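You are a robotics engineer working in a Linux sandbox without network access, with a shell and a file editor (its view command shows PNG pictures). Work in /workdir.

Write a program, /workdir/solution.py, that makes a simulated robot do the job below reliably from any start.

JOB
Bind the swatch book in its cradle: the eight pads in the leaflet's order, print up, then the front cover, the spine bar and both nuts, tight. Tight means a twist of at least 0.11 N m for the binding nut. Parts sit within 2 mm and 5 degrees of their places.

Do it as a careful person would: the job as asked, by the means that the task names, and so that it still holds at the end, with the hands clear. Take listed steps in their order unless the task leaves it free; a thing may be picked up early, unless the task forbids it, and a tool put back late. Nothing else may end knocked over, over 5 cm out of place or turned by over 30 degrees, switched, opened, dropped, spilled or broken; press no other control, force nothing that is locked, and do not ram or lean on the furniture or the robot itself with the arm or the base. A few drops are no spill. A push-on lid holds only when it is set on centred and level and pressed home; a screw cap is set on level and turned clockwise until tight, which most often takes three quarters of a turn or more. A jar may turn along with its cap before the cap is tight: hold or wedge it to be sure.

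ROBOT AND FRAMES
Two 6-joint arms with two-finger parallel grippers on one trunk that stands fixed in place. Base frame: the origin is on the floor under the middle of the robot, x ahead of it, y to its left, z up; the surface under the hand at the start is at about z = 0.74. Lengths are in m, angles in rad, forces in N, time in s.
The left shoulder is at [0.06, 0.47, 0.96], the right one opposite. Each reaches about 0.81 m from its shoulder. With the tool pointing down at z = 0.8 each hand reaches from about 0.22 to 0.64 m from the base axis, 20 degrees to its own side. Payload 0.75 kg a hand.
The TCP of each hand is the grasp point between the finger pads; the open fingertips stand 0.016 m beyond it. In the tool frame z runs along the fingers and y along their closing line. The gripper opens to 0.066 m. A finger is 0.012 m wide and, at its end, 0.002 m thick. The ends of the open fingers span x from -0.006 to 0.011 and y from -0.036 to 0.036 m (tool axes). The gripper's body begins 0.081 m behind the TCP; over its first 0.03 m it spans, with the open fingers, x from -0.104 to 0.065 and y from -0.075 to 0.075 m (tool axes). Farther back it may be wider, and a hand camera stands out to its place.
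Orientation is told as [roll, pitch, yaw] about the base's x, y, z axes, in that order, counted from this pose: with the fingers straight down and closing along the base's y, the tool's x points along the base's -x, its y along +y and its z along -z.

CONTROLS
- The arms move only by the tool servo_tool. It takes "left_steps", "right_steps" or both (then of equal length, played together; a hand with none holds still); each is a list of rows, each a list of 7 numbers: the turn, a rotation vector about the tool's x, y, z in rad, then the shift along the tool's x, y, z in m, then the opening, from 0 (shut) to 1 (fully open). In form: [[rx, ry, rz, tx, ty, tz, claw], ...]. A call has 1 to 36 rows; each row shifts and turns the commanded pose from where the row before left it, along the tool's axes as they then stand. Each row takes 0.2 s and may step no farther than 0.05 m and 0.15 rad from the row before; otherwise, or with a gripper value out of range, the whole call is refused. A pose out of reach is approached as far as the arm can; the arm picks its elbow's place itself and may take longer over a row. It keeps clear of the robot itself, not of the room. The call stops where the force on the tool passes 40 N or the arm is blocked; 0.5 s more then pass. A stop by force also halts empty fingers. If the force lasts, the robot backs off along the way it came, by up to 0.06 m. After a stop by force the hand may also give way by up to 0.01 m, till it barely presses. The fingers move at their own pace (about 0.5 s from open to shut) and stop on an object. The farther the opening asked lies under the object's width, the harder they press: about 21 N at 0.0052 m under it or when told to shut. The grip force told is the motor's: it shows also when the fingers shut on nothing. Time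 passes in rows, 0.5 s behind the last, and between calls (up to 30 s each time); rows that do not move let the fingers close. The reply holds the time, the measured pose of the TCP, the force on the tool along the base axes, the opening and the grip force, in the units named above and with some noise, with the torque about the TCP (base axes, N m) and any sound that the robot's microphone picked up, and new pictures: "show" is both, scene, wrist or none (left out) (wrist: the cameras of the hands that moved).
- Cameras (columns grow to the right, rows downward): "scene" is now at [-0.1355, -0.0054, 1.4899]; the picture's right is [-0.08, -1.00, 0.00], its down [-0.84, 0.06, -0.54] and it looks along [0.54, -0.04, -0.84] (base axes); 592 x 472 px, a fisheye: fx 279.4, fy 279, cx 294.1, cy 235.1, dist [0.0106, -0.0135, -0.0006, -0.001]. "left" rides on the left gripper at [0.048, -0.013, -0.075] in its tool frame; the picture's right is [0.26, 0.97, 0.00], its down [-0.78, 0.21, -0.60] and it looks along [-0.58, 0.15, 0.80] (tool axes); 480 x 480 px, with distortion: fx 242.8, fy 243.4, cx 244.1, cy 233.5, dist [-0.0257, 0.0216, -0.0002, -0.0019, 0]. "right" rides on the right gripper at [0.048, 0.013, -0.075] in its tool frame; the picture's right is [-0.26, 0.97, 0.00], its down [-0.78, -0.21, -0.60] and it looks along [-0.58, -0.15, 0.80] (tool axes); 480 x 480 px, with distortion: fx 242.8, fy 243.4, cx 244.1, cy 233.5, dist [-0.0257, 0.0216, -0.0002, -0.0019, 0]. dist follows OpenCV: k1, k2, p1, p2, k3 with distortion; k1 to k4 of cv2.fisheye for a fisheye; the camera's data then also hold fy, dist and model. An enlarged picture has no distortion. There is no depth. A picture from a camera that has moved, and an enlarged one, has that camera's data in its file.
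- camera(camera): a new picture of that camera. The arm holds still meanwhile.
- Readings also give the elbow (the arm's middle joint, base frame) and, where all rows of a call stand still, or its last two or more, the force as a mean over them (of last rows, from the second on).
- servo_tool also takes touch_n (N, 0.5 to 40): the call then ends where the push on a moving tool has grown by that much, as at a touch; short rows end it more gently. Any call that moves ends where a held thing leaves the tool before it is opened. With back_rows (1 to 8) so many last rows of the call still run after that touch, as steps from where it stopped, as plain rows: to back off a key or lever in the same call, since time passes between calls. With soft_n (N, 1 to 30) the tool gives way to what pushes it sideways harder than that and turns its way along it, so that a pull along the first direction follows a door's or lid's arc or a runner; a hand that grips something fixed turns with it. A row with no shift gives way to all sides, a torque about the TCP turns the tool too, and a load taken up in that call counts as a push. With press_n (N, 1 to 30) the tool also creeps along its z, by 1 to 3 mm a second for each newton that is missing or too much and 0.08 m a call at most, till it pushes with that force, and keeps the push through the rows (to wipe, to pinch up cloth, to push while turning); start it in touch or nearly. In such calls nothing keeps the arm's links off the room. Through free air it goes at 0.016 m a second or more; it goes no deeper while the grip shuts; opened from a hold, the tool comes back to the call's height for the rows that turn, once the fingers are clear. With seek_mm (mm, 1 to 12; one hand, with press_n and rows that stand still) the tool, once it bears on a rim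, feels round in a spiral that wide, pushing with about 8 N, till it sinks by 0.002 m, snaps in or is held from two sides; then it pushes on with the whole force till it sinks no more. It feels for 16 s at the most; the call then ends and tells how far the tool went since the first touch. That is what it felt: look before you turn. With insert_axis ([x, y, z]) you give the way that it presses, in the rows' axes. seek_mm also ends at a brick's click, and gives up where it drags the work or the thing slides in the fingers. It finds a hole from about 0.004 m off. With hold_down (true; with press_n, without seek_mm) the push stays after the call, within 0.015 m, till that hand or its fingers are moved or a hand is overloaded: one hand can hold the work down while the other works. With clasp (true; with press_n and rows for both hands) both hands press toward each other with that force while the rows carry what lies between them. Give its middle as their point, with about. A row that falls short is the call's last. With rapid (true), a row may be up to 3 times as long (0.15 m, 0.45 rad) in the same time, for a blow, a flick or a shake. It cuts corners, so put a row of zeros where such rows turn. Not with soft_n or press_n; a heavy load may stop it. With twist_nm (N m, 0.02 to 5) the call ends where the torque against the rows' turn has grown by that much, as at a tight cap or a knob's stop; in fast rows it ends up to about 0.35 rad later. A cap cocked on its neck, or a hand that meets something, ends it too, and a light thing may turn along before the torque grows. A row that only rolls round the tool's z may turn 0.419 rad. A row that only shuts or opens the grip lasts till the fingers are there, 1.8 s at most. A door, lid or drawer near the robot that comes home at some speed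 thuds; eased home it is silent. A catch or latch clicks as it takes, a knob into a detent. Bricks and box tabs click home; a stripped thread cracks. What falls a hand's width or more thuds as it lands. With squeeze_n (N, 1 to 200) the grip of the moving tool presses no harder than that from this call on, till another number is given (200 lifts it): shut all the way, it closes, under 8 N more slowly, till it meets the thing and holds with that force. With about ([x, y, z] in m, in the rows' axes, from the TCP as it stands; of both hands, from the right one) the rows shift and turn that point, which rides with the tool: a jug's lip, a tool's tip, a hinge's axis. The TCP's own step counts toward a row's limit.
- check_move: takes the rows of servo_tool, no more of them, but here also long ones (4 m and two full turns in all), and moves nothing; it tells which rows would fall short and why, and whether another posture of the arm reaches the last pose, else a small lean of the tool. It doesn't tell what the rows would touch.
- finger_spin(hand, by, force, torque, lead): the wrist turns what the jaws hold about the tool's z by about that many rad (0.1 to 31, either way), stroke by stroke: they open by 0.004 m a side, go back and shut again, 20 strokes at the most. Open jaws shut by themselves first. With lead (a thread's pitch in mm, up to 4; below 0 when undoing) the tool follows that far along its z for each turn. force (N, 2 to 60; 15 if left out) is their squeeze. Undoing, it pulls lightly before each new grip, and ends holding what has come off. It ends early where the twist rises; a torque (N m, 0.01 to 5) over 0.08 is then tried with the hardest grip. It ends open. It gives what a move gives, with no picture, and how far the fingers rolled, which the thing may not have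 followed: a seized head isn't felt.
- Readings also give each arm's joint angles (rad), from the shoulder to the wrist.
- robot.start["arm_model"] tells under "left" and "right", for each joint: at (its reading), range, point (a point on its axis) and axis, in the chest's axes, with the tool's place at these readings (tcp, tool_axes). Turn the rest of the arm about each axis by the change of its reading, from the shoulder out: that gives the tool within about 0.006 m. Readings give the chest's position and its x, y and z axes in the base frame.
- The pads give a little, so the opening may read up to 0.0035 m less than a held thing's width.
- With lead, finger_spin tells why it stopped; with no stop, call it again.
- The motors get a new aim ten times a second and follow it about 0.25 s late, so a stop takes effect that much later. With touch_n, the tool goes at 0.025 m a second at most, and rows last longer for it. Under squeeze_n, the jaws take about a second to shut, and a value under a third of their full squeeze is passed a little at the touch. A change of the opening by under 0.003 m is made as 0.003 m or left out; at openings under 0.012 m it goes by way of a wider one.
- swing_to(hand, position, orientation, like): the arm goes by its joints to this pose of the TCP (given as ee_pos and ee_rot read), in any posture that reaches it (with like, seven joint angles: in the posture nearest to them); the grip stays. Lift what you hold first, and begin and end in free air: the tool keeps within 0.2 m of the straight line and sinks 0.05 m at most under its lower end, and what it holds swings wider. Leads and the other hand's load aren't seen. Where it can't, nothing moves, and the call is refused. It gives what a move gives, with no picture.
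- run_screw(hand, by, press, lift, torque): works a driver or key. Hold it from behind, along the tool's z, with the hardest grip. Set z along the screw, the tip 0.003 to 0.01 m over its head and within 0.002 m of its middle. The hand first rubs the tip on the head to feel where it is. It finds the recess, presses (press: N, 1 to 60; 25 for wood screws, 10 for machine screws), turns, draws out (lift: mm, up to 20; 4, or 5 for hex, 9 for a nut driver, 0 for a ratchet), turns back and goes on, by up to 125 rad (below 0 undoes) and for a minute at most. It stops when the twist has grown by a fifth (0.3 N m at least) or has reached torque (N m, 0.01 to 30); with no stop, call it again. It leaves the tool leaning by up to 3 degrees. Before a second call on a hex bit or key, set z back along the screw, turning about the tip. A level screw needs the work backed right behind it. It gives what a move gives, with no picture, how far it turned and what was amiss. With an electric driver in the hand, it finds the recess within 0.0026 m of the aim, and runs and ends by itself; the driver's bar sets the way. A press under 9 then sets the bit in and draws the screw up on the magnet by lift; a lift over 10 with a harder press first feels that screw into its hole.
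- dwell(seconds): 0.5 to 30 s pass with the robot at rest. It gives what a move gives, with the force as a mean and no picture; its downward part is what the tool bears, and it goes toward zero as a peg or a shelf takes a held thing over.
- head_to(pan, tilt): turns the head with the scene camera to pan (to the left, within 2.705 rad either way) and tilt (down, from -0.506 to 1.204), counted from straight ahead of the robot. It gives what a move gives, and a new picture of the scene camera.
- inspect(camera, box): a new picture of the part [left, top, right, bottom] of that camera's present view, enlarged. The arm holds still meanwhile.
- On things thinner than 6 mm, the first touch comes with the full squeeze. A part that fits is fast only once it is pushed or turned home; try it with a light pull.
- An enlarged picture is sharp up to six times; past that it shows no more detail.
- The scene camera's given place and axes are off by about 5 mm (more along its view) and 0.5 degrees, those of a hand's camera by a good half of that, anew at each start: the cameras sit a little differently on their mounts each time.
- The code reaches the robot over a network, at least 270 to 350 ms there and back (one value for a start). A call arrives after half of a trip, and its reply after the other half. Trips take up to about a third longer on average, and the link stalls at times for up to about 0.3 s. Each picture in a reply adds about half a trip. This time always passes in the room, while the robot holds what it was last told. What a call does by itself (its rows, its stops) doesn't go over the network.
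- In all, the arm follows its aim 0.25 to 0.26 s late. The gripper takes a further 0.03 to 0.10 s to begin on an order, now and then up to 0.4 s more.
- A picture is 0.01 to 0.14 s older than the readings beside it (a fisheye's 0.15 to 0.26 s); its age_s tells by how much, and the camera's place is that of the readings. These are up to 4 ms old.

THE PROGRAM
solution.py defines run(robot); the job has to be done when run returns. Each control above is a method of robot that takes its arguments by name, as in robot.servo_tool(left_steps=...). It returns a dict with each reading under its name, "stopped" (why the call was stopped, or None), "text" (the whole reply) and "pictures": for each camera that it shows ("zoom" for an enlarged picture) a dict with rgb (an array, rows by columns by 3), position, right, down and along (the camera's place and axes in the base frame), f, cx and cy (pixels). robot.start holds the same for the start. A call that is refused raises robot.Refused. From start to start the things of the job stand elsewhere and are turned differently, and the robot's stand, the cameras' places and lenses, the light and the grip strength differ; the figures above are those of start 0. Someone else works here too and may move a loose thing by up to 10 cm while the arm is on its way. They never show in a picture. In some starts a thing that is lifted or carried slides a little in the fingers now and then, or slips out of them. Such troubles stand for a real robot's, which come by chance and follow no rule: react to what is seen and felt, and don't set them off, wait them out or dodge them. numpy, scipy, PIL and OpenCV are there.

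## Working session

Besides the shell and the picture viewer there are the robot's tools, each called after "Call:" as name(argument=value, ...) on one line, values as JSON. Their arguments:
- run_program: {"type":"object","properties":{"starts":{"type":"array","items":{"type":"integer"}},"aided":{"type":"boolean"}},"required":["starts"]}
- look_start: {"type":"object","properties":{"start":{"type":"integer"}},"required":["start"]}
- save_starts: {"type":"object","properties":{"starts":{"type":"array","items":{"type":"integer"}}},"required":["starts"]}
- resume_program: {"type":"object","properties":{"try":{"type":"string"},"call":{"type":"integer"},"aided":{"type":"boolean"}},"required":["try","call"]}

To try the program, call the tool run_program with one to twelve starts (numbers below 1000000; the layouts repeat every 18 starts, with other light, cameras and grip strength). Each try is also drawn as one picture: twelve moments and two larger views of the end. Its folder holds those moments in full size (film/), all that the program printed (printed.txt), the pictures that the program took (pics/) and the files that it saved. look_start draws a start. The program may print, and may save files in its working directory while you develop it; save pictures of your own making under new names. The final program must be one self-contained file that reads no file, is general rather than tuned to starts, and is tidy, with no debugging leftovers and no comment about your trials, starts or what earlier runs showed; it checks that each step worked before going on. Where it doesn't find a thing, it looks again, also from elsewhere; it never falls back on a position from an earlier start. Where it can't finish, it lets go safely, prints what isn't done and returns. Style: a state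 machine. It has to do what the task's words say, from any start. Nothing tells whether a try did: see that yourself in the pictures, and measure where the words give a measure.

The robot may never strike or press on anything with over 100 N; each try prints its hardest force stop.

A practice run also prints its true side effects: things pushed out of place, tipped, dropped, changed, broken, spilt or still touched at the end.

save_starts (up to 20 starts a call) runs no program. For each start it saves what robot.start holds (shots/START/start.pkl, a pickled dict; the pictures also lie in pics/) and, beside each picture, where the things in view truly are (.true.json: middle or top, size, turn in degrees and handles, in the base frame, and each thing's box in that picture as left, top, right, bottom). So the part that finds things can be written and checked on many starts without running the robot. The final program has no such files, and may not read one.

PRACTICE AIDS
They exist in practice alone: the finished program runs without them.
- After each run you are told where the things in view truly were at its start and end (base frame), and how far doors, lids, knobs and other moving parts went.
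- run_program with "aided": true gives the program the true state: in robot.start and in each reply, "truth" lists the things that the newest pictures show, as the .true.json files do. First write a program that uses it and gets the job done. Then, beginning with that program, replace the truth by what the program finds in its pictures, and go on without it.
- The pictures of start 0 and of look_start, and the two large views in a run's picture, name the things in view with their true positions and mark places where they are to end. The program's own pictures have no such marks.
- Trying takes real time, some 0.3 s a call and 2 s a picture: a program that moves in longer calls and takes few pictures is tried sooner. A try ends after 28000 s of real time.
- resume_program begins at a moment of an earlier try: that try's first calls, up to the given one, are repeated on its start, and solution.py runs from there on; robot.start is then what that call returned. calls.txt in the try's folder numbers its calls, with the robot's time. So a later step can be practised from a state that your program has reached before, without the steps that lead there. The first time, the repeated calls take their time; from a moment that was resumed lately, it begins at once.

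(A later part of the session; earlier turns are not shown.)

Call:
run_program(starts=[19,21,22,26,29,33,23,28], aided=true)

```text
start 19: the program ran to its end; ended at 383 s after 152 calls; force stops 0; side effects: none; picture: runs/035_start19/film.png
truly, at the start (base frame, m): purple swatch pad middle [0.478, -0.188, 0.76], turned -93.0 degrees; blue swatch pad middle [0.42, 0.241, 0.76], turned -83.0 degrees; green swatch pad middle [0.587, 0.262, 0.76], turned -83.0 degrees; yellow swatch pad middle [0.31, -0.179, 0.76], turned -93.0 degrees; orange swatch pad middle [0.337, 0.231, 0.76], turned -83.0 degrees; red swatch pad middle [0.562, -0.193, 0.76], turned -93.0 degrees; pink swatch pad middle [0.504, 0.252, 0.76], turned -83.0 degrees; white swatch pad middle [0.394, -0.184, 0.76], turned -93.0 degrees; front cover middle [0.293, -0.008, 0.759], turned -90.0 degrees; spine bar middle [0.378, -0.008, 0.759], turned -90.0 degrees; binding nut middle [0.448, -0.327, 0.746], turned 112.0 degrees; binding nut middle [0.58, -0.34, 0.746], turned 101.0 degrees; pad rest middle [0.436, -0.186, 0.749], turned -93.0 degrees; cover rest middle [0.333, -0.008, 0.749], turned -90.0 degrees; pad rest middle [0.462, 0.246, 0.749], turned -83.0 degrees; back cover middle [0.518, 0.04, 0.791], turned -90.0 degrees
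truly, at the end (base frame, m): purple swatch pad middle [0.478, -0.188, 0.76], turned -93.0 degrees; blue swatch pad middle [0.42, 0.241, 0.76], turned -83.0 degrees; green swatch pad middle [0.587, 0.262, 0.76], turned -83.0 degrees; yellow swatch pad middle [0.31, -0.179, 0.76], turned -93.0 degrees; orange swatch pad middle [0.337, 0.231, 0.76], turned -83.0 degrees; red swatch pad middle [0.562, -0.193, 0.76], turned -93.0 degrees; pink swatch pad middle [0.504, 0.252, 0.76], turned -83.0 degrees; white swatch pad middle [0.394, -0.184, 0.76], turned -93.0 degrees; front cover middle [0.518, 0.041, 0.766], turned -90.0 degrees; spine bar middle [0.378, -0.008, 0.759], turned -90.0 degrees; binding nut middle [0.505, -0.028, 0.775], turned 133.0 degrees; pad rest middle [0.462, 0.246, 0.749], turned -83.0 degrees; pad rest middle [0.436, -0.186, 0.749], turned -93.0 degrees; yellow t-shirt middle [0.508, 0.708, 0.753], its own corners (two of the hem, then the upper outer ends) [[0.301, 0.842, 0.742], [0.441, 0.543, 0.744], [0.535, 0.583, 0.741], [0.646, 0.928, 0.742]], the middle of its top edge [0.636, 0.637, 0.742], 58% lying open
In pick: the second nut isn't where it was
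The book is bound.

start 21: the program ran to its end; ended at 677 s after 237 calls; force stops 0; side effects: none; picture: runs/035_start21/film.png
truly, at the start (base frame, m): purple swatch pad middle [0.573, -0.142, 0.76], turned -84.0 degrees; blue swatch pad middle [0.506, 0.298, 0.76], turned -67.0 degrees; green swatch pad middle [0.661, 0.363, 0.76], turned -67.0 degrees; yellow swatch pad middle [0.406, -0.161, 0.76], turned -84.0 degrees; orange swatch pad middle [0.429, 0.266, 0.76], turned -67.0 degrees; red swatch pad middle [0.656, -0.133, 0.76], turned -84.0 degrees; pink swatch pad middle [0.584, 0.33, 0.76], turned -67.0 degrees; white swatch pad middle [0.489, -0.151, 0.76], turned -84.0 degrees; front cover middle [0.42, 0.072, 0.759], turned -79.0 degrees; spine bar middle [0.504, 0.088, 0.759], turned -79.0 degrees; binding nut middle [0.534, -0.265, 0.746], turned 121.0 degrees; binding nut middle [0.654, -0.258, 0.746], turned -145.0 degrees; cover rest middle [0.46, 0.08, 0.749], turned -79.0 degrees; pad rest middle [0.545, 0.314, 0.749], turned -67.0 degrees; pad rest middle [0.531, -0.147, 0.749], turned -84.0 degrees; back cover middle [0.618, 0.09, 0.791], turned -90.0 degrees
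truly, at the end (base frame, m): purple swatch pad middle [0.573, -0.142, 0.76], turned -84.0 degrees; blue swatch pad middle [0.506, 0.298, 0.76], turned -67.0 degrees; green swatch pad middle [0.661, 0.363, 0.76], turned -67.0 degrees; yellow swatch pad middle [0.406, -0.161, 0.76], turned -84.0 degrees; orange swatch pad middle [0.429, 0.266, 0.76], turned -67.0 degrees; red swatch pad middle [0.656, -0.133, 0.76], turned -84.0 degrees; pink swatch pad middle [0.584, 0.33, 0.76], turned -67.0 degrees; white swatch pad middle [0.489, -0.151, 0.76], turned -84.0 degrees; front cover middle [0.618, 0.09, 0.766], turned -90.0 degrees; spine bar middle [0.504, 0.088, 0.759], turned -79.0 degrees; binding nut middle [0.421, 0.069, 0.764], turned 122.0 degrees; binding nut middle [0.604, 0.133, 0.777], turned 52.0 degrees; pad rest middle [0.545, 0.314, 0.749], turned -67.0 degrees; pad rest middle [0.531, -0.147, 0.749], turned -84.0 degrees; cover rest middle [0.46, 0.08, 0.749], turned -79.0 degrees
In set_nut: the second nut has left its place in the fingers
In pick: the second nut isn't where it was
In pick: the second nut isn't where it was
In pick: the second nut isn't where it was
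In pick: the second nut isn't where it was
In pick: the second nut isn't where it was
Not done: second nut

start 22: the program ran to its end; ended at 337 s after 136 calls; force stops 0; side effects: none; picture: runs/035_start22/film.png
truly, at the start (base frame, m): purple swatch pad middle [0.547, -0.301, 0.76], turned -90.0 degrees; blue swatch pad middle [0.48, 0.133, 0.76], turned -93.0 degrees; green swatch pad middle [0.648, 0.124, 0.76], turned -93.0 degrees; yellow swatch pad middle [0.379, -0.302, 0.76], turned -90.0 degrees; orange swatch pad middle [0.397, 0.137, 0.76], turned -93.0 degrees; red swatch pad middle [0.631, -0.3, 0.76], turned -90.0 degrees; pink swatch pad middle [0.564, 0.129, 0.76], turned -93.0 degrees; white swatch pad middle [0.463, -0.301, 0.76], turned -90.0 degrees; front cover middle [0.362, -0.114, 0.759], turned -80.0 degrees; spine bar middle [0.446, -0.099, 0.759], turned -80.0 degrees; binding nut middle [0.405, -0.412, 0.746], turned 97.0 degrees; binding nut middle [0.548, -0.412, 0.746], turned 74.0 degrees; pad rest middle [0.505, -0.301, 0.749], turned -90.0 degrees; cover rest middle [0.401, -0.107, 0.749], turned -80.0 degrees; pad rest middle [0.522, 0.131, 0.749], turned -93.0 degrees; back cover middle [0.568, -0.06, 0.791], turned -90.0 degrees
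truly, at the end (base frame, m): purple swatch pad middle [0.547, -0.301, 0.76], turned -90.0 degrees; blue swatch pad middle [0.48, 0.133, 0.76], turned -93.0 degrees; green swatch pad middle [0.648, 0.124, 0.76], turned -93.0 degrees; yellow swatch pad middle [0.379, -0.302, 0.76], turned -90.0 degrees; orange swatch pad middle [0.397, 0.137, 0.76], turned -93.0 degrees; red swatch pad middle [0.631, -0.3, 0.76], turned -90.0 degrees; pink swatch pad middle [0.564, 0.129, 0.76], turned -93.0 degrees; white swatch pad middle [0.463, -0.301, 0.76], turned -90.0 degrees; front cover middle [0.568, -0.06, 0.766], turned -90.0 degrees; spine bar middle [0.446, -0.099, 0.759], turned -80.0 degrees; binding nut middle [0.579, -0.099, 0.777], turned 24.0 degrees; binding nut middle [0.547, -0.005, 0.774], turned 144.0 degrees; pad rest middle [0.505, -0.301, 0.749], turned -90.0 degrees; yellow t-shirt middle [0.558, 0.608, 0.753], its own corners (two of the hem, then the upper outer ends) [[0.352, 0.742, 0.742], [0.491, 0.443, 0.744], [0.585, 0.483, 0.741], [0.696, 0.828, 0.742]], the middle of its top edge [0.686, 0.537, 0.742], 58% lying open; cover rest middle [0.401, -0.107, 0.749], turned -80.0 degrees; pad rest middle [0.522, 0.131, 0.749], turned -93.0 degrees
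The book is bound.

start 26: the program ran to its end; ended at 392 s after 158 calls; force stops 0; side effects: none; picture: runs/035_start26/film.png
truly, at the start (base frame, m): purple swatch pad middle [0.509, -0.257, 0.76], turned -99.0 degrees; blue swatch pad middle [0.398, 0.227, 0.76], turned -113.0 degrees; green swatch pad middle [0.552, 0.161, 0.76], turned -113.0 degrees; yellow swatch pad middle [0.343, -0.231, 0.76], turned -99.0 degrees; orange swatch pad middle [0.321, 0.26, 0.76], turned -113.0 degrees; red swatch pad middle [0.592, -0.27, 0.76], turned -99.0 degrees; pink swatch pad middle [0.475, 0.194, 0.76], turned -113.0 degrees; white swatch pad middle [0.426, -0.244, 0.76], turned -99.0 degrees; front cover middle [0.321, -0.045, 0.759], turned -92.0 degrees; spine bar middle [0.406, -0.048, 0.759], turned -92.0 degrees; binding nut middle [0.431, -0.389, 0.746], turned -83.0 degrees; binding nut middle [0.51, -0.371, 0.746], turned 97.0 degrees; pad rest middle [0.467, -0.25, 0.749], turned -99.0 degrees; cover rest middle [0.361, -0.046, 0.749], turned -92.0 degrees; pad rest middle [0.436, 0.211, 0.749], turned -113.0 degrees; back cover middle [0.518, -0.01, 0.791], turned -90.0 degrees
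truly, at the end (base frame, m): purple swatch pad middle [0.509, -0.257, 0.76], turned -99.0 degrees; blue swatch pad middle [0.398, 0.227, 0.76], turned -113.0 degrees; green swatch pad middle [0.552, 0.161, 0.76], turned -113.0 degrees; yellow swatch pad middle [0.343, -0.231, 0.76], turned -99.0 degrees; orange swatch pad middle [0.321, 0.26, 0.76], turned -113.0 degrees; red swatch pad middle [0.592, -0.27, 0.76], turned -99.0 degrees; pink swatch pad middle [0.475, 0.194, 0.76], turned -113.0 degrees; white swatch pad middle [0.426, -0.244, 0.76], turned -99.0 degrees; front cover middle [0.518, -0.01, 0.766], turned -90.0 degrees; spine bar middle [0.406, -0.048, 0.759], turned -92.0 degrees; binding nut middle [0.523, -0.056, 0.776], turned -179.0 degrees; pad rest middle [0.467, -0.25, 0.749], turned -99.0 degrees; yellow t-shirt middle [0.508, 0.658, 0.753], its own corners (two of the hem, then the upper outer ends) [[0.302, 0.792, 0.742], [0.441, 0.493, 0.744], [0.535, 0.533, 0.741], [0.646, 0.878, 0.742]], the middle of its top edge [0.636, 0.587, 0.742], 58% lying open; pad rest middle [0.436, 0.211, 0.749], turned -113.0 degrees
In pick: the second nut isn't where it was
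The book is bound.

start 29: the program ran to its end; ended at 389 s after 157 calls; force stops 0; side effects: none; picture: runs/035_start29/film.png
truly, at the start (base frame, m): purple swatch pad middle [0.594, -0.266, 0.76], turned -82.0 degrees; blue swatch pad middle [0.492, 0.187, 0.76], turned -114.0 degrees; green swatch pad middle [0.645, 0.118, 0.76], turned -114.0 degrees; yellow swatch pad middle [0.427, -0.288, 0.76], turned -82.0 degrees; orange swatch pad middle [0.415, 0.221, 0.76], turned -114.0 degrees; red swatch pad middle [0.677, -0.255, 0.76], turned -82.0 degrees; pink swatch pad middle [0.569, 0.153, 0.76], turned -114.0 degrees; white swatch pad middle [0.51, -0.277, 0.76], turned -82.0 degrees; front cover middle [0.437, -0.061, 0.759], turned -111.0 degrees; spine bar middle [0.517, -0.091, 0.759], turned -111.0 degrees; binding nut middle [0.565, -0.443, 0.746], turned 104.0 degrees; binding nut middle [0.673, -0.383, 0.746], turned -9.0 degrees; cover rest middle [0.475, -0.075, 0.749], turned -111.0 degrees; pad rest middle [0.53, 0.17, 0.749], turned -114.0 degrees; back cover middle [0.618, -0.06, 0.791], turned -90.0 degrees; pad rest middle [0.552, -0.272, 0.749], turned -82.0 degrees
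truly, at the end (base frame, m): purple swatch pad middle [0.594, -0.266, 0.76], turned -82.0 degrees; blue swatch pad middle [0.492, 0.187, 0.76], turned -114.0 degrees; green swatch pad middle [0.645, 0.118, 0.76], turned -114.0 degrees; yellow swatch pad middle [0.427, -0.288, 0.76], turned -82.0 degrees; orange swatch pad middle [0.415, 0.221, 0.76], turned -114.0 degrees; red swatch pad middle [0.677, -0.255, 0.76], turned -82.0 degrees; pink swatch pad middle [0.569, 0.153, 0.76], turned -114.0 degrees; white swatch pad middle [0.51, -0.277, 0.76], turned -82.0 degrees; front cover middle [0.618, -0.06, 0.766], turned -90.0 degrees; spine bar middle [0.517, -0.091, 0.759], turned -111.0 degrees; binding nut middle [0.622, -0.02, 0.774], turned -170.0 degrees; binding nut middle [0.594, -0.127, 0.775], turned -155.0 degrees; pad rest middle [0.552, -0.272, 0.749], turned -82.0 degrees; yellow t-shirt middle [0.608, 0.608, 0.753], its own corners (two of the hem, then the upper outer ends) [[0.402, 0.742, 0.742], [0.541, 0.443, 0.744], [0.635, 0.483, 0.741], [0.746, 0.828, 0.742]], the middle of its top edge [0.736, 0.537, 0.742], 58% lying open; pad rest middle [0.53, 0.17, 0.749], turned -114.0 degrees
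The book is bound.

start 33: the program ran to its end; ended at 338 s after 139 calls; force stops 0; side effects: none; picture: runs/035_start33/film.png
truly, at the start (base frame, m): purple swatch pad middle [0.594, -0.283, 0.76], turned -99.0 degrees; blue swatch pad middle [0.499, 0.198, 0.76], turned -109.0 degrees; green swatch pad middle [0.658, 0.143, 0.76], turned -109.0 degrees; yellow swatch pad middle [0.428, -0.258, 0.76], turned -99.0 degrees; orange swatch pad middle [0.42, 0.225, 0.76], turned -109.0 degrees; red swatch pad middle [0.677, -0.296, 0.76], turned -99.0 degrees; pink swatch pad middle [0.579, 0.17, 0.76], turned -109.0 degrees; white swatch pad middle [0.511, -0.271, 0.76], turned -99.0 degrees; front cover middle [0.429, -0.084, 0.759], turned -88.0 degrees; spine bar middle [0.514, -0.081, 0.759], turned -88.0 degrees; binding nut middle [0.421, -0.416, 0.746], turned 88.0 degrees; binding nut middle [0.507, -0.435, 0.746], turned 63.0 degrees; pad rest middle [0.553, -0.277, 0.749], turned -99.0 degrees; cover rest middle [0.469, -0.083, 0.749], turned -88.0 degrees; pad rest middle [0.539, 0.184, 0.749], turned -109.0 degrees; back cover middle [0.618, -0.06, 0.791], turned -90.0 degrees
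truly, at the end (base frame, m): purple swatch pad middle [0.594, -0.283, 0.76], turned -99.0 degrees; blue swatch pad middle [0.499, 0.198, 0.76], turned -109.0 degrees; green swatch pad middle [0.658, 0.143, 0.76], turned -109.0 degrees; yellow swatch pad middle [0.428, -0.258, 0.76], turned -99.0 degrees; orange swatch pad middle [0.42, 0.225, 0.76], turned -109.0 degrees; red swatch pad middle [0.677, -0.296, 0.76], turned -99.0 degrees; pink swatch pad middle [0.579, 0.17, 0.76], turned -109.0 degrees; white swatch pad middle [0.511, -0.271, 0.76], turned -99.0 degrees; front cover middle [0.618, -0.06, 0.766], turned -90.0 degrees; spine bar middle [0.514, -0.081, 0.759], turned -88.0 degrees; binding nut middle [0.634, -0.009, 0.821], turned 67.0 degrees; binding nut middle [0.634, -0.109, 0.821], turned 17.0 degrees; pad rest middle [0.553, -0.277, 0.749], turned -99.0 degrees; yellow t-shirt middle [0.608, 0.608, 0.753], its own corners (two of the hem, then the upper outer ends) [[0.402, 0.742, 0.742], [0.541, 0.443, 0.744], [0.635, 0.483, 0.741], [0.746, 0.828, 0.742]], the middle of its top edge [0.736, 0.537, 0.742], 58% lying open; pad rest middle [0.539, 0.184, 0.749], turned -109.0 degrees
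The book is bound.

start 23: the program ran to its end; ended at 379 s after 154 calls; force stops 0; side effects: none; picture: runs/035_start23/film.png
truly, at the start (base frame, m): purple swatch pad middle [0.54, -0.221, 0.76], turned -82.0 degrees; blue swatch pad middle [0.455, 0.221, 0.76], turned -94.0 degrees; green swatch pad middle [0.622, 0.209, 0.76], turned -94.0 degrees; yellow swatch pad middle [0.374, -0.245, 0.76], turned -82.0 degrees; orange swatch pad middle [0.371, 0.226, 0.76], turned -94.0 degrees; red swatch pad middle [0.623, -0.209, 0.76], turned -82.0 degrees; pink swatch pad middle [0.538, 0.215, 0.76], turned -94.0 degrees; white swatch pad middle [0.457, -0.233, 0.76], turned -82.0 degrees; front cover middle [0.409, -0.029, 0.759], turned -97.0 degrees; spine bar middle [0.493, -0.039, 0.759], turned -97.0 degrees; binding nut middle [0.411, -0.376, 0.746], turned 95.0 degrees; binding nut middle [0.474, -0.351, 0.746], turned 112.0 degrees; pad rest middle [0.498, -0.227, 0.749], turned -82.0 degrees; cover rest middle [0.449, -0.034, 0.749], turned -97.0 degrees; back cover middle [0.568, -0.01, 0.791], turned -90.0 degrees; pad rest middle [0.496, 0.218, 0.749], turned -94.0 degrees
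truly, at the end (base frame, m): purple swatch pad middle [0.54, -0.221, 0.76], turned -82.0 degrees; blue swatch pad middle [0.455, 0.221, 0.76], turned -94.0 degrees; green swatch pad middle [0.622, 0.209, 0.76], turned -94.0 degrees; yellow swatch pad middle [0.374, -0.245, 0.76], turned -82.0 degrees; orange swatch pad middle [0.371, 0.226, 0.76], turned -94.0 degrees; red swatch pad middle [0.623, -0.209, 0.76], turned -82.0 degrees; pink swatch pad middle [0.538, 0.215, 0.76], turned -94.0 degrees; white swatch pad middle [0.457, -0.233, 0.76], turned -82.0 degrees; front cover middle [0.568, -0.01, 0.766], turned -90.0 degrees; spine bar middle [0.493, -0.039, 0.759], turned -97.0 degrees; binding nut middle [0.538, -0.003, 0.749], turned -65.0 degrees; binding nut middle [0.623, -0.016, 0.749], turned -16.0 degrees; pad rest middle [0.498, -0.227, 0.749], turned -82.0 degrees; pad rest middle [0.496, 0.218, 0.749], turned -94.0 degrees; yellow t-shirt middle [0.558, 0.658, 0.753], its own corners (two of the hem, then the upper outer ends) [[0.352, 0.792, 0.742], [0.491, 0.493, 0.744], [0.585, 0.533, 0.741], [0.696, 0.878, 0.742]], the middle of its top edge [0.686, 0.587, 0.742], 58% lying open
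The book is bound.

start 28: the program ran to its end; ended at 410 s after 167 calls; force stops 0; side effects: none; picture: runs/035_start28/film.png
truly, at the start (base frame, m): purple swatch pad middle [0.51, -0.185, 0.76], turned -90.0 degrees; blue swatch pad middle [0.385, 0.282, 0.76], turned -87.0 degrees; green swatch pad middle [0.553, 0.291, 0.76], turned -87.0 degrees; yellow swatch pad middle [0.342, -0.186, 0.76], turned -90.0 degrees; orange swatch pad middle [0.301, 0.278, 0.76], turned -87.0 degrees; red swatch pad middle [0.594, -0.185, 0.76], turned -90.0 degrees; pink swatch pad middle [0.469, 0.286, 0.76], turned -87.0 degrees; white swatch pad middle [0.426, -0.185, 0.76], turned -90.0 degrees; front cover middle [0.348, 0.077, 0.759], turned -76.0 degrees; spine bar middle [0.43, 0.098, 0.759], turned -76.0 degrees; binding nut middle [0.432, -0.29, 0.746], turned 73.0 degrees; binding nut middle [0.432, -0.332, 0.746], turned -109.0 degrees; cover rest middle [0.387, 0.087, 0.749], turned -76.0 degrees; pad rest middle [0.468, -0.185, 0.749], turned -90.0 degrees; pad rest middle [0.427, 0.284, 0.749], turned -87.0 degrees; back cover middle [0.518, 0.04, 0.791], turned -90.0 degrees
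truly, at the end (base frame, m): purple swatch pad middle [0.51, -0.185, 0.76], turned -90.0 degrees; blue swatch pad middle [0.385, 0.282, 0.76], turned -87.0 degrees; green swatch pad middle [0.553, 0.291, 0.76], turned -87.0 degrees; yellow swatch pad middle [0.342, -0.186, 0.76], turned -90.0 degrees; orange swatch pad middle [0.301, 0.278, 0.76], turned -87.0 degrees; red swatch pad middle [0.594, -0.185, 0.76], turned -90.0 degrees; pink swatch pad middle [0.469, 0.286, 0.76], turned -87.0 degrees; white swatch pad middle [0.426, -0.185, 0.76], turned -90.0 degrees; front cover middle [0.518, 0.04, 0.766], turned -90.0 degrees; spine bar middle [0.431, 0.098, 0.759], turned -76.0 degrees; binding nut middle [0.47, 0.066, 0.75], turned -145.0 degrees; binding nut middle [0.508, -0.028, 0.775], turned 17.0 degrees; pad rest middle [0.427, 0.284, 0.749], turned -87.0 degrees; pad rest middle [0.468, -0.185, 0.749], turned -90.0 degrees; yellow t-shirt middle [0.508, 0.708, 0.753], its own corners (two of the hem, then the upper outer ends) [[0.302, 0.842, 0.742], [0.441, 0.543, 0.744], [0.535, 0.583, 0.741], [0.646, 0.928, 0.742]], the middle of its top edge [0.636, 0.637, 0.742], 58% lying open; cover rest middle [0.387, 0.087, 0.749], turned -76.0 degrees
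In thread: the left arm met something
The book is bound.
```

```bash
cd /workdir && for s in 19 21 22 26 29 33 23 28; do grep TRIAL runs/035_start$s/log.txt | sed "s/^/$s/" | cut -c1-200; done; python3 - <<'EOF'
import numpy as np
np.set_printoptions(precision=2,suppress=True,linewidth=200)
for s in (19,21,22,33):
    r=np.loadtxt(f'/workdir/runs/035_start{s}/rec.txt')
    for h in (0,1):
        x=r[r[:,0]==h]; q,aim,tau=x[:,1:7],x[:,7:13],x[:,13:19]
        e=q-aim; out=[]
        for j in range(6):
            de,dt=np.diff(e[:,j]),np.diff(tau[:,j]); ok=(np.abs(np.diff(q,axis=0)).max(1)<0.15)
            k=(de[ok]@dt[ok])/(de[ok]@de[ok]); out.append((round(k,1),round(np.corrcoef(de[ok],dt[ok])[0,1],2)))
        print(s,h,len(x),[(float(a),float(b)) for a,b in out])
EOF
```

```text
19 111 TRIAL right [4.49 0.28 0.  ] [ 4.2  -0.61 -0.16] [ 6.79 -4.42 -0.58] [6.37 0.6  0.48] [ 1.78 -9.92 -4.83] [ 9.13 -4.29 -0.78]
19 148 TRIAL right [0. 0. 0.] [-1.53 -0.71  0.69] [-10.19 -11.17 -28.84] [ -7.67  -7.96 -25.75] [ 5.07 -1.67 -8.23] [ -3.61  -4.07 -20.78]
21 124 TRIAL left [-0.79  4.43  0.  ] [-0.36  4.08  1.67] [-15.99  11.08 -34.96] [ -9.27   8.13 -25.91] [ -1.33   1.31 -12.32] [ -7.52   3.68 -21.02]
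22 105 TRIAL right [-2.95  0.54  0.  ] [-3.4   0.67  0.86] [-14.07 -10.91 -33.74] [ -8.4   -7.42 -28.38] [ -6.57 -15.38 -21.91] [-0.06 -6.98 -3.89]
22 132 TRIAL right [ 0. -0.  0.] [ 0.02 -1.24 -0.31] [ 0.33 -3.62 -3.34] [ 2.67 -3.   -3.29] [-0.88 11.79 -3.8 ] [-3.49  6.9  -7.18]
26 116 TRIAL right [ 2.81 -3.51  0.  ] [ 2.44 -3.64  0.19] [ -3.81 -15.02 -25.9 ] [ -1.12 -10.61 -21.39] [  0.25 -21.41 -21.99] [ 3.89 -7.13 -3.7 ]
26 154 TRIAL right [-2.03 -4.02  0.  ] [-3.17 -3.87  1.37] [ -9.17 -13.24 -25.97] [ -5.24 -11.28 -23.12] [  5.75  -9.55 -12.26] [ -4.46  -7.75 -18.74]
29 121 TRIAL right [-1.36  1.46  0.  ] [-1.95  1.53  0.24] [-13.43 -11.01 -40.64] [ -6.14  -5.81 -30.33] [ -5.74 -15.37 -22.87] [-2.83 -1.39 -3.09]
29 153 TRIAL right [-0.88 -2.87  0.  ] [-0.63 -2.97  1.06] [-13.74  -9.09 -31.23] [ -8.49  -7.88 -27.9 ] [  1.22  -1.14 -10.43] [ -5.32  -3.49 -21.19]
33 107 TRIAL right [-1.26  4.32  0.  ] [-1.82  3.19  0.11] [-2.25 -0.14 -0.71] [-0.15  1.62  0.17] [-3.87 -3.12 -0.87] [-0.96 -0.36 -0.8 ]
33 135 TRIAL right [0. 0. 0.] [ 0.16  0.47 -0.73] [-1.26 -2.36 -6.25] [ 0.22 -1.93 -6.18] [ 4.83 -0.52 -5.28] [ 3.17 -1.09 -6.31]
23 120 TRIAL right [-1.87  4.09  0.  ] [-1.89  4.54  1.45] [-1.72  1.04  1.03] [0.47 1.75 1.27] [-7.4  -3.71 -3.25] [-1.85  0.34 -2.68]
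23 150 TRIAL right [-1.31 -2.7   0.  ] [-1.57 -2.19  1.49] [-12.92 -11.49 -30.26] [ -8.69  -8.97 -27.15] [ 1.22  3.3  -4.87] [-4.31  4.78 -4.93]
28 135 TRIAL right [-2.98  0.34  0.  ] [-3.34  0.77  0.98] [-10.34 -13.49 -36.98] [ -6.32  -9.8  -32.49] [ -6.35 -17.88 -24.59] [-0.78 -4.1  -4.35]
28 163 TRIAL right [-1.86  0.73  0.  ] [-1.75  1.    0.71] [-12.26 -11.23 -30.43] [ -7.24  -6.82 -25.33] [ 3.59 -0.57 -8.72] [ -4.48  -3.74 -20.74]
19 0 61 [(32.1, 0.37), (80.6, 0.48), (205.5, 0.81), (0.9, 0.08), (40.3, 0.2), (-0.6, -0.14)]
19 1 37 [(-46.0, -0.22), (147.1, 0.78), (113.5, 0.46), (-1.5, -0.05), (22.1, 0.08), (0.7, 0.09)]
21 0 45 [(-78.6, -0.13), (72.6, 0.86), (116.1, 0.38), (-3.7, -0.21), (117.8, 0.5), (-3.7, -0.22)]
21 1 110 [(33.5, 0.2), (79.9, 0.7), (183.1, 0.8), (-3.8, -0.08), (-31.8, -0.21), (-2.9, -0.23)]
22 0 74 [(43.7, 0.28), (85.3, 0.48), (212.2, 0.86), (20.6, 0.35), (-26.3, -0.09), (-5.0, -0.48)]
22 1 13 [(-3799.7, 1.0), (58.7, 1.0), (20.7, -1.0), (-113.2, 1.0), (188.8, 1.0), (34.0, 1.0)]
33 0 77 [(44.7, 0.43), (121.2, 0.56), (187.7, 0.8), (18.3, 0.39), (140.5, 0.5), (1.3, 0.12)]
33 1 13 [(14430.3, 1.0), (-142.8, 1.0), (91.2, -1.0), (-2964.4, -1.0), (-495.5, -1.0), (-22.0, -1.0)]
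```

```bash
cd /workdir; ls; wc -l src/*.py; cat build.sh; cat m0.py m2.py m3.py; cat devhooks.py; cat ed.py; cat res.sh
```

```text
an10.py
an11.py
an12.py
an13.py
an14.py
an15.py
an16.py
an2.py
an3.py
an4.py
an5.py
an6.py
an7.py
an8.py
an9.py
build.sh
crop.py
dev.py
devhooks.py
e1.py
e10.py
e11.py
e12.py
e13.py
e14.py
e15.py
e16.py
e17.py
e18.py
e2.py
e3.py
e4.py
e5.py
e6.py
e7.py
e8.py
e9.py
ed.py
kin0.py
lib0.py
m0.py
m1.py
m2.py
m3.py
mont.py
pics
res.sh
runs
shots
solution.py
src
src_v1
src_v2
start0
t1.py
t10.py
t11.py
t12.py
t2.py
t3.py
t4.py
t5.py
t6.py
t7.py
t8.py
t9.py
tmp
vis0.py
  153 src/a_geom.py
  265 src/b_arm.py
   64 src/c_view.py
  223 src/d_fit.py
  263 src/e_find.py
  154 src/f_grasp.py
  532 src/g_job.py
 1654 total
cat src/*.py devhooks.py $1 > solution.py

def run(robot):
    Binder(Spy(robot)).run()

def run(robot):
    SKIP[0] = True
    Binder(Spy(robot)).run()

def run(robot):
    SKIP[0] = SHORT[0] = True
    Binder(Spy(robot)).run()


import pickle, os, time as _time
np.set_printoptions(precision=2, suppress=True, linewidth=200)
_log = [None, 0, 0, 0, _time.time()]
def note(*a):
    if _log[0] is None: _log[0] = open('log.txt', 'w')
    print('%4d' % _log[1], *[('%.4g' % x if isinstance(x, (float, np.floating)) else x) for x in a], file=_log[0], flush=True)
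def keep(tag, rgb):
    os.makedirs('dev', exist_ok=True); _log[2] += 1
    cv2.imwrite('dev/%04d_%03d_%s.jpg' % (_log[1], _log[2] % 1000, tag), np.clip(rgb, 0, 255).astype(np.uint8)[..., ::-1], [cv2.IMWRITE_JPEG_QUALITY, 93])
def snap(tag, view, *items):
    im = cv2.resize(view.rgb, None, fx=2, fy=2, interpolation=cv2.INTER_CUBIC)
    for shape, W in items:
        M = inverse(view.pose) @ W; P, _, _, k = shape.edges(inverse(M)[:3, 3]); X = apply(M, P)
        for p, kk, z in zip(view.pixels(X), k, X[:, 2]):
            if z > 0.02 and np.abs(p).max() < 2000: cv2.circle(im, tuple(int(v) for v in np.round(((p + .5) * 2 - .5) * 8)), 7, [(0, 255, 0), (0, 128, 255), (255, 0, 0), (255, 0, 255), (0, 255, 255)][kk], -1, cv2.LINE_AA, 3)
    keep(tag, im)
class Spy:
    def __init__(s, robot): s.__dict__['r'] = robot
    def __getattr__(s, n):
        a = getattr(s.r, n)
        if n in ('start', 'Refused'): return a
        def f(**k):
            _log[1] += 1
            r = a(**k); s.__dict__['last'] = r; _log[3] = r.get('time', _log[3])
            if r.get('stopped'): note('STOPPED', n, r['stopped'])
            if 'truth' in r: s.__dict__['truth'] = r['truth']
            for line in r.get('text', '').splitlines():
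                if 'sound' in line.lower() or 'hear' in line.lower(): note('SOUND', line)
            return r
        return f
import io
class _P(pickle.Pickler):
    def persistent_id(s, o):
        if isinstance(o, Spy): return 'robot'
        if isinstance(o, type) and o.__module__ == Arm.__module__: return 'g:' + o.__name__
        for n in ('PAD', 'COVER', 'BAR', 'BACK', 'NUT'):
            if o is globals()[n]: return 'g:' + n
def _plain(o):
    if isinstance(o, Spy): return ('#robot',)
    for n in ('PAD', 'COVER', 'BAR', 'BACK', 'NUT'):
        if o is globals()[n]: return ('#global', n)
    if isinstance(o, tuple): return ('#tuple', [_plain(v) for v in o])
    if isinstance(o, dict): return {k: _plain(v) for k, v in o.items()}
    if isinstance(o, list): return [_plain(v) for v in o]
    if type(o).__name__ in ('Arm', 'Chain', 'Head', 'View', 'Plan'): return ('#obj', type(o).__name__, id(o), {k: _plain(v) for k, v in vars(o).items() if k not in ('image', 'views') or type(o).__name__ == 'Plan'})
    if callable(o): return ('#state', o.__name__)
    return o
def _back(o, robot, memo, binder):
    if isinstance(o, dict): return {k: _back(v, robot, memo, binder) for k, v in o.items()}
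    if isinstance(o, list): return [_back(v, robot, memo, binder) for v in o]
    if isinstance(o, tuple) and o and isinstance(o[0], str):
        if o[0] == '#robot': return robot
        if o[0] == '#tuple': return tuple(_back(o[1], robot, memo, binder))
        if o[0] == '#global': return globals()[o[1]]
        if o[0] == '#state': return getattr(binder, o[1])
        if o[0] == '#obj':
            if o[2] not in memo:
                c = globals()[o[1]]; memo[o[2]] = c.__new__(c); memo[o[2]].__dict__.update(_back(o[3], robot, memo, binder))
            return memo[o[2]]
    return o
def checkpoint(b, state):
    if state.__name__ != 'choose': note('==', state.__name__, b.todo[:1], 't=%.0f' % _log[3], 'real=%.0f' % (_time.time() - _log[4]))
    os.makedirs('dev', exist_ok=True); d = _plain(vars(b))
    if state.__name__ != 'calibrate': d['head'][3]['plan'] = None
    if state.__name__ == 'choose' and b.todo: return
    if isinstance(d['head'][3].get('whole'), tuple): d['head'][3]['whole'][3]['rgb'] = np.zeros(b.head.whole.rgb.shape, bool)[..., :1]
    import gzip; pickle.dump((d, state.__name__), gzip.open('dev/%04d.ckpt' % _log[1], 'wb'))
def resumed(robot, run, call):
    import gzip; d, state = pickle.load(gzip.open('/workdir/runs/%s/dev/%04d.ckpt' % (run, call))); _log[1] = call
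    b = Binder.__new__(Binder); b.__dict__.update(_back(d, robot, {}, b)); return b, getattr(b, state)

def truth_note(b, winder):
    if 'truth' in b.robot.start and len(winder.twists) % 8 == 0:
        snap('turn', b.arm.look())
        note('   truth', [(x['name'][:5], x['centre'], x['yaw'], x.get('tilt')) for x in b.robot.truth if ('nut' in x['name'] or 'bar' in x['name'] or 'back' in x['name']) and x['centre'][2] > .78])
def trouble_picture(b):
    if b.head.whole is not None:
        keep('trouble', b.head.zoom([0.48, 0, 0.76], 130).rgb)
SKIP = [False]
def truth_all(b):
    if 'truth' not in b.robot.start: return
    seen = b.robot.__dict__.setdefault('first', {})
    for x in b.robot.__dict__.get('truth', []):
        key = (x['name'], tuple(np.round(x['centre'], 2)))
        if key not in seen:
            seen[key] = 1; note('   truth', x['name'], x['centre'], x.get('yaw'), x.get('tilt'))
_tp = trouble_picture
def trouble_picture(b):
    _tp(b); truth_all(b)
SHORT = [False]
def shorten(b):
    for n in [t for t in b.todo if t in PAD_COLOURS]:
        b.todo.remove(n); b.rails.append(b.parts.pop(n) @ shift(0, 0, 0.0)); b.rails[-1][3, 3] = 1
        if abs(b.rails[-1][1, 3]) < 0.22 and b.rails[-1][0, 3] < 0.45: b.rails.pop()
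def record(arm):
    with open('rec.txt', 'a') as f: print(arm.hand[0] == 'l' and 1 or 0, *arm.q, *arm.aim, *(arm.chain.jacobian(arm.q).T @ np.r_[arm.force, arm.moment]), file=f)
def trial_offset(b):
    r = np.random.default_rng(int(abs(b.robot.start['left_joint angles'][0] * 1e3 + b.parts['back'][0, 3] * 1e6)) + len(b.todo))
    return r.choice([0, 0.002, 0.003, 0.0045]) * rot(r.uniform(0, 6.28) * EZ)[:, 0]
def shorten(b):
    for n in [t for t in b.todo if t in PAD_COLOURS + ['bar']]:
        b.todo.remove(n); M = b.parts.pop(n)
        if n != 'bar' and (abs(M[1, 3]) > 0.22 or M[0, 3] > 0.45): b.rails.append(M)
D, F, G, B, E, C, A = 'src/d_fit.py', 'src/f_grasp.py', 'src/g_job.py', 'src/b_arm.py', 'src/e_find.py', 'src/c_view.py', 'src/a_geom.py'
def sub(path, a, b):
    s = open(path).read()
    assert s.count(a) == 1, (path, a, s.count(a))
    open(path, 'w').write(s.replace(a, b))
def span(path, a, b, new):
    s = open(path).read()
    i = s.index(a); j = s.index(b, i) if b else len(s)
    open(path, 'w').write(s[:i] + new + s[j:])
# usage: sh res.sh run call
(cat src/*.py devhooks.py; echo "RESUME=('$1',$2)"; cat ${3:-m1.py}) > solution.py
```

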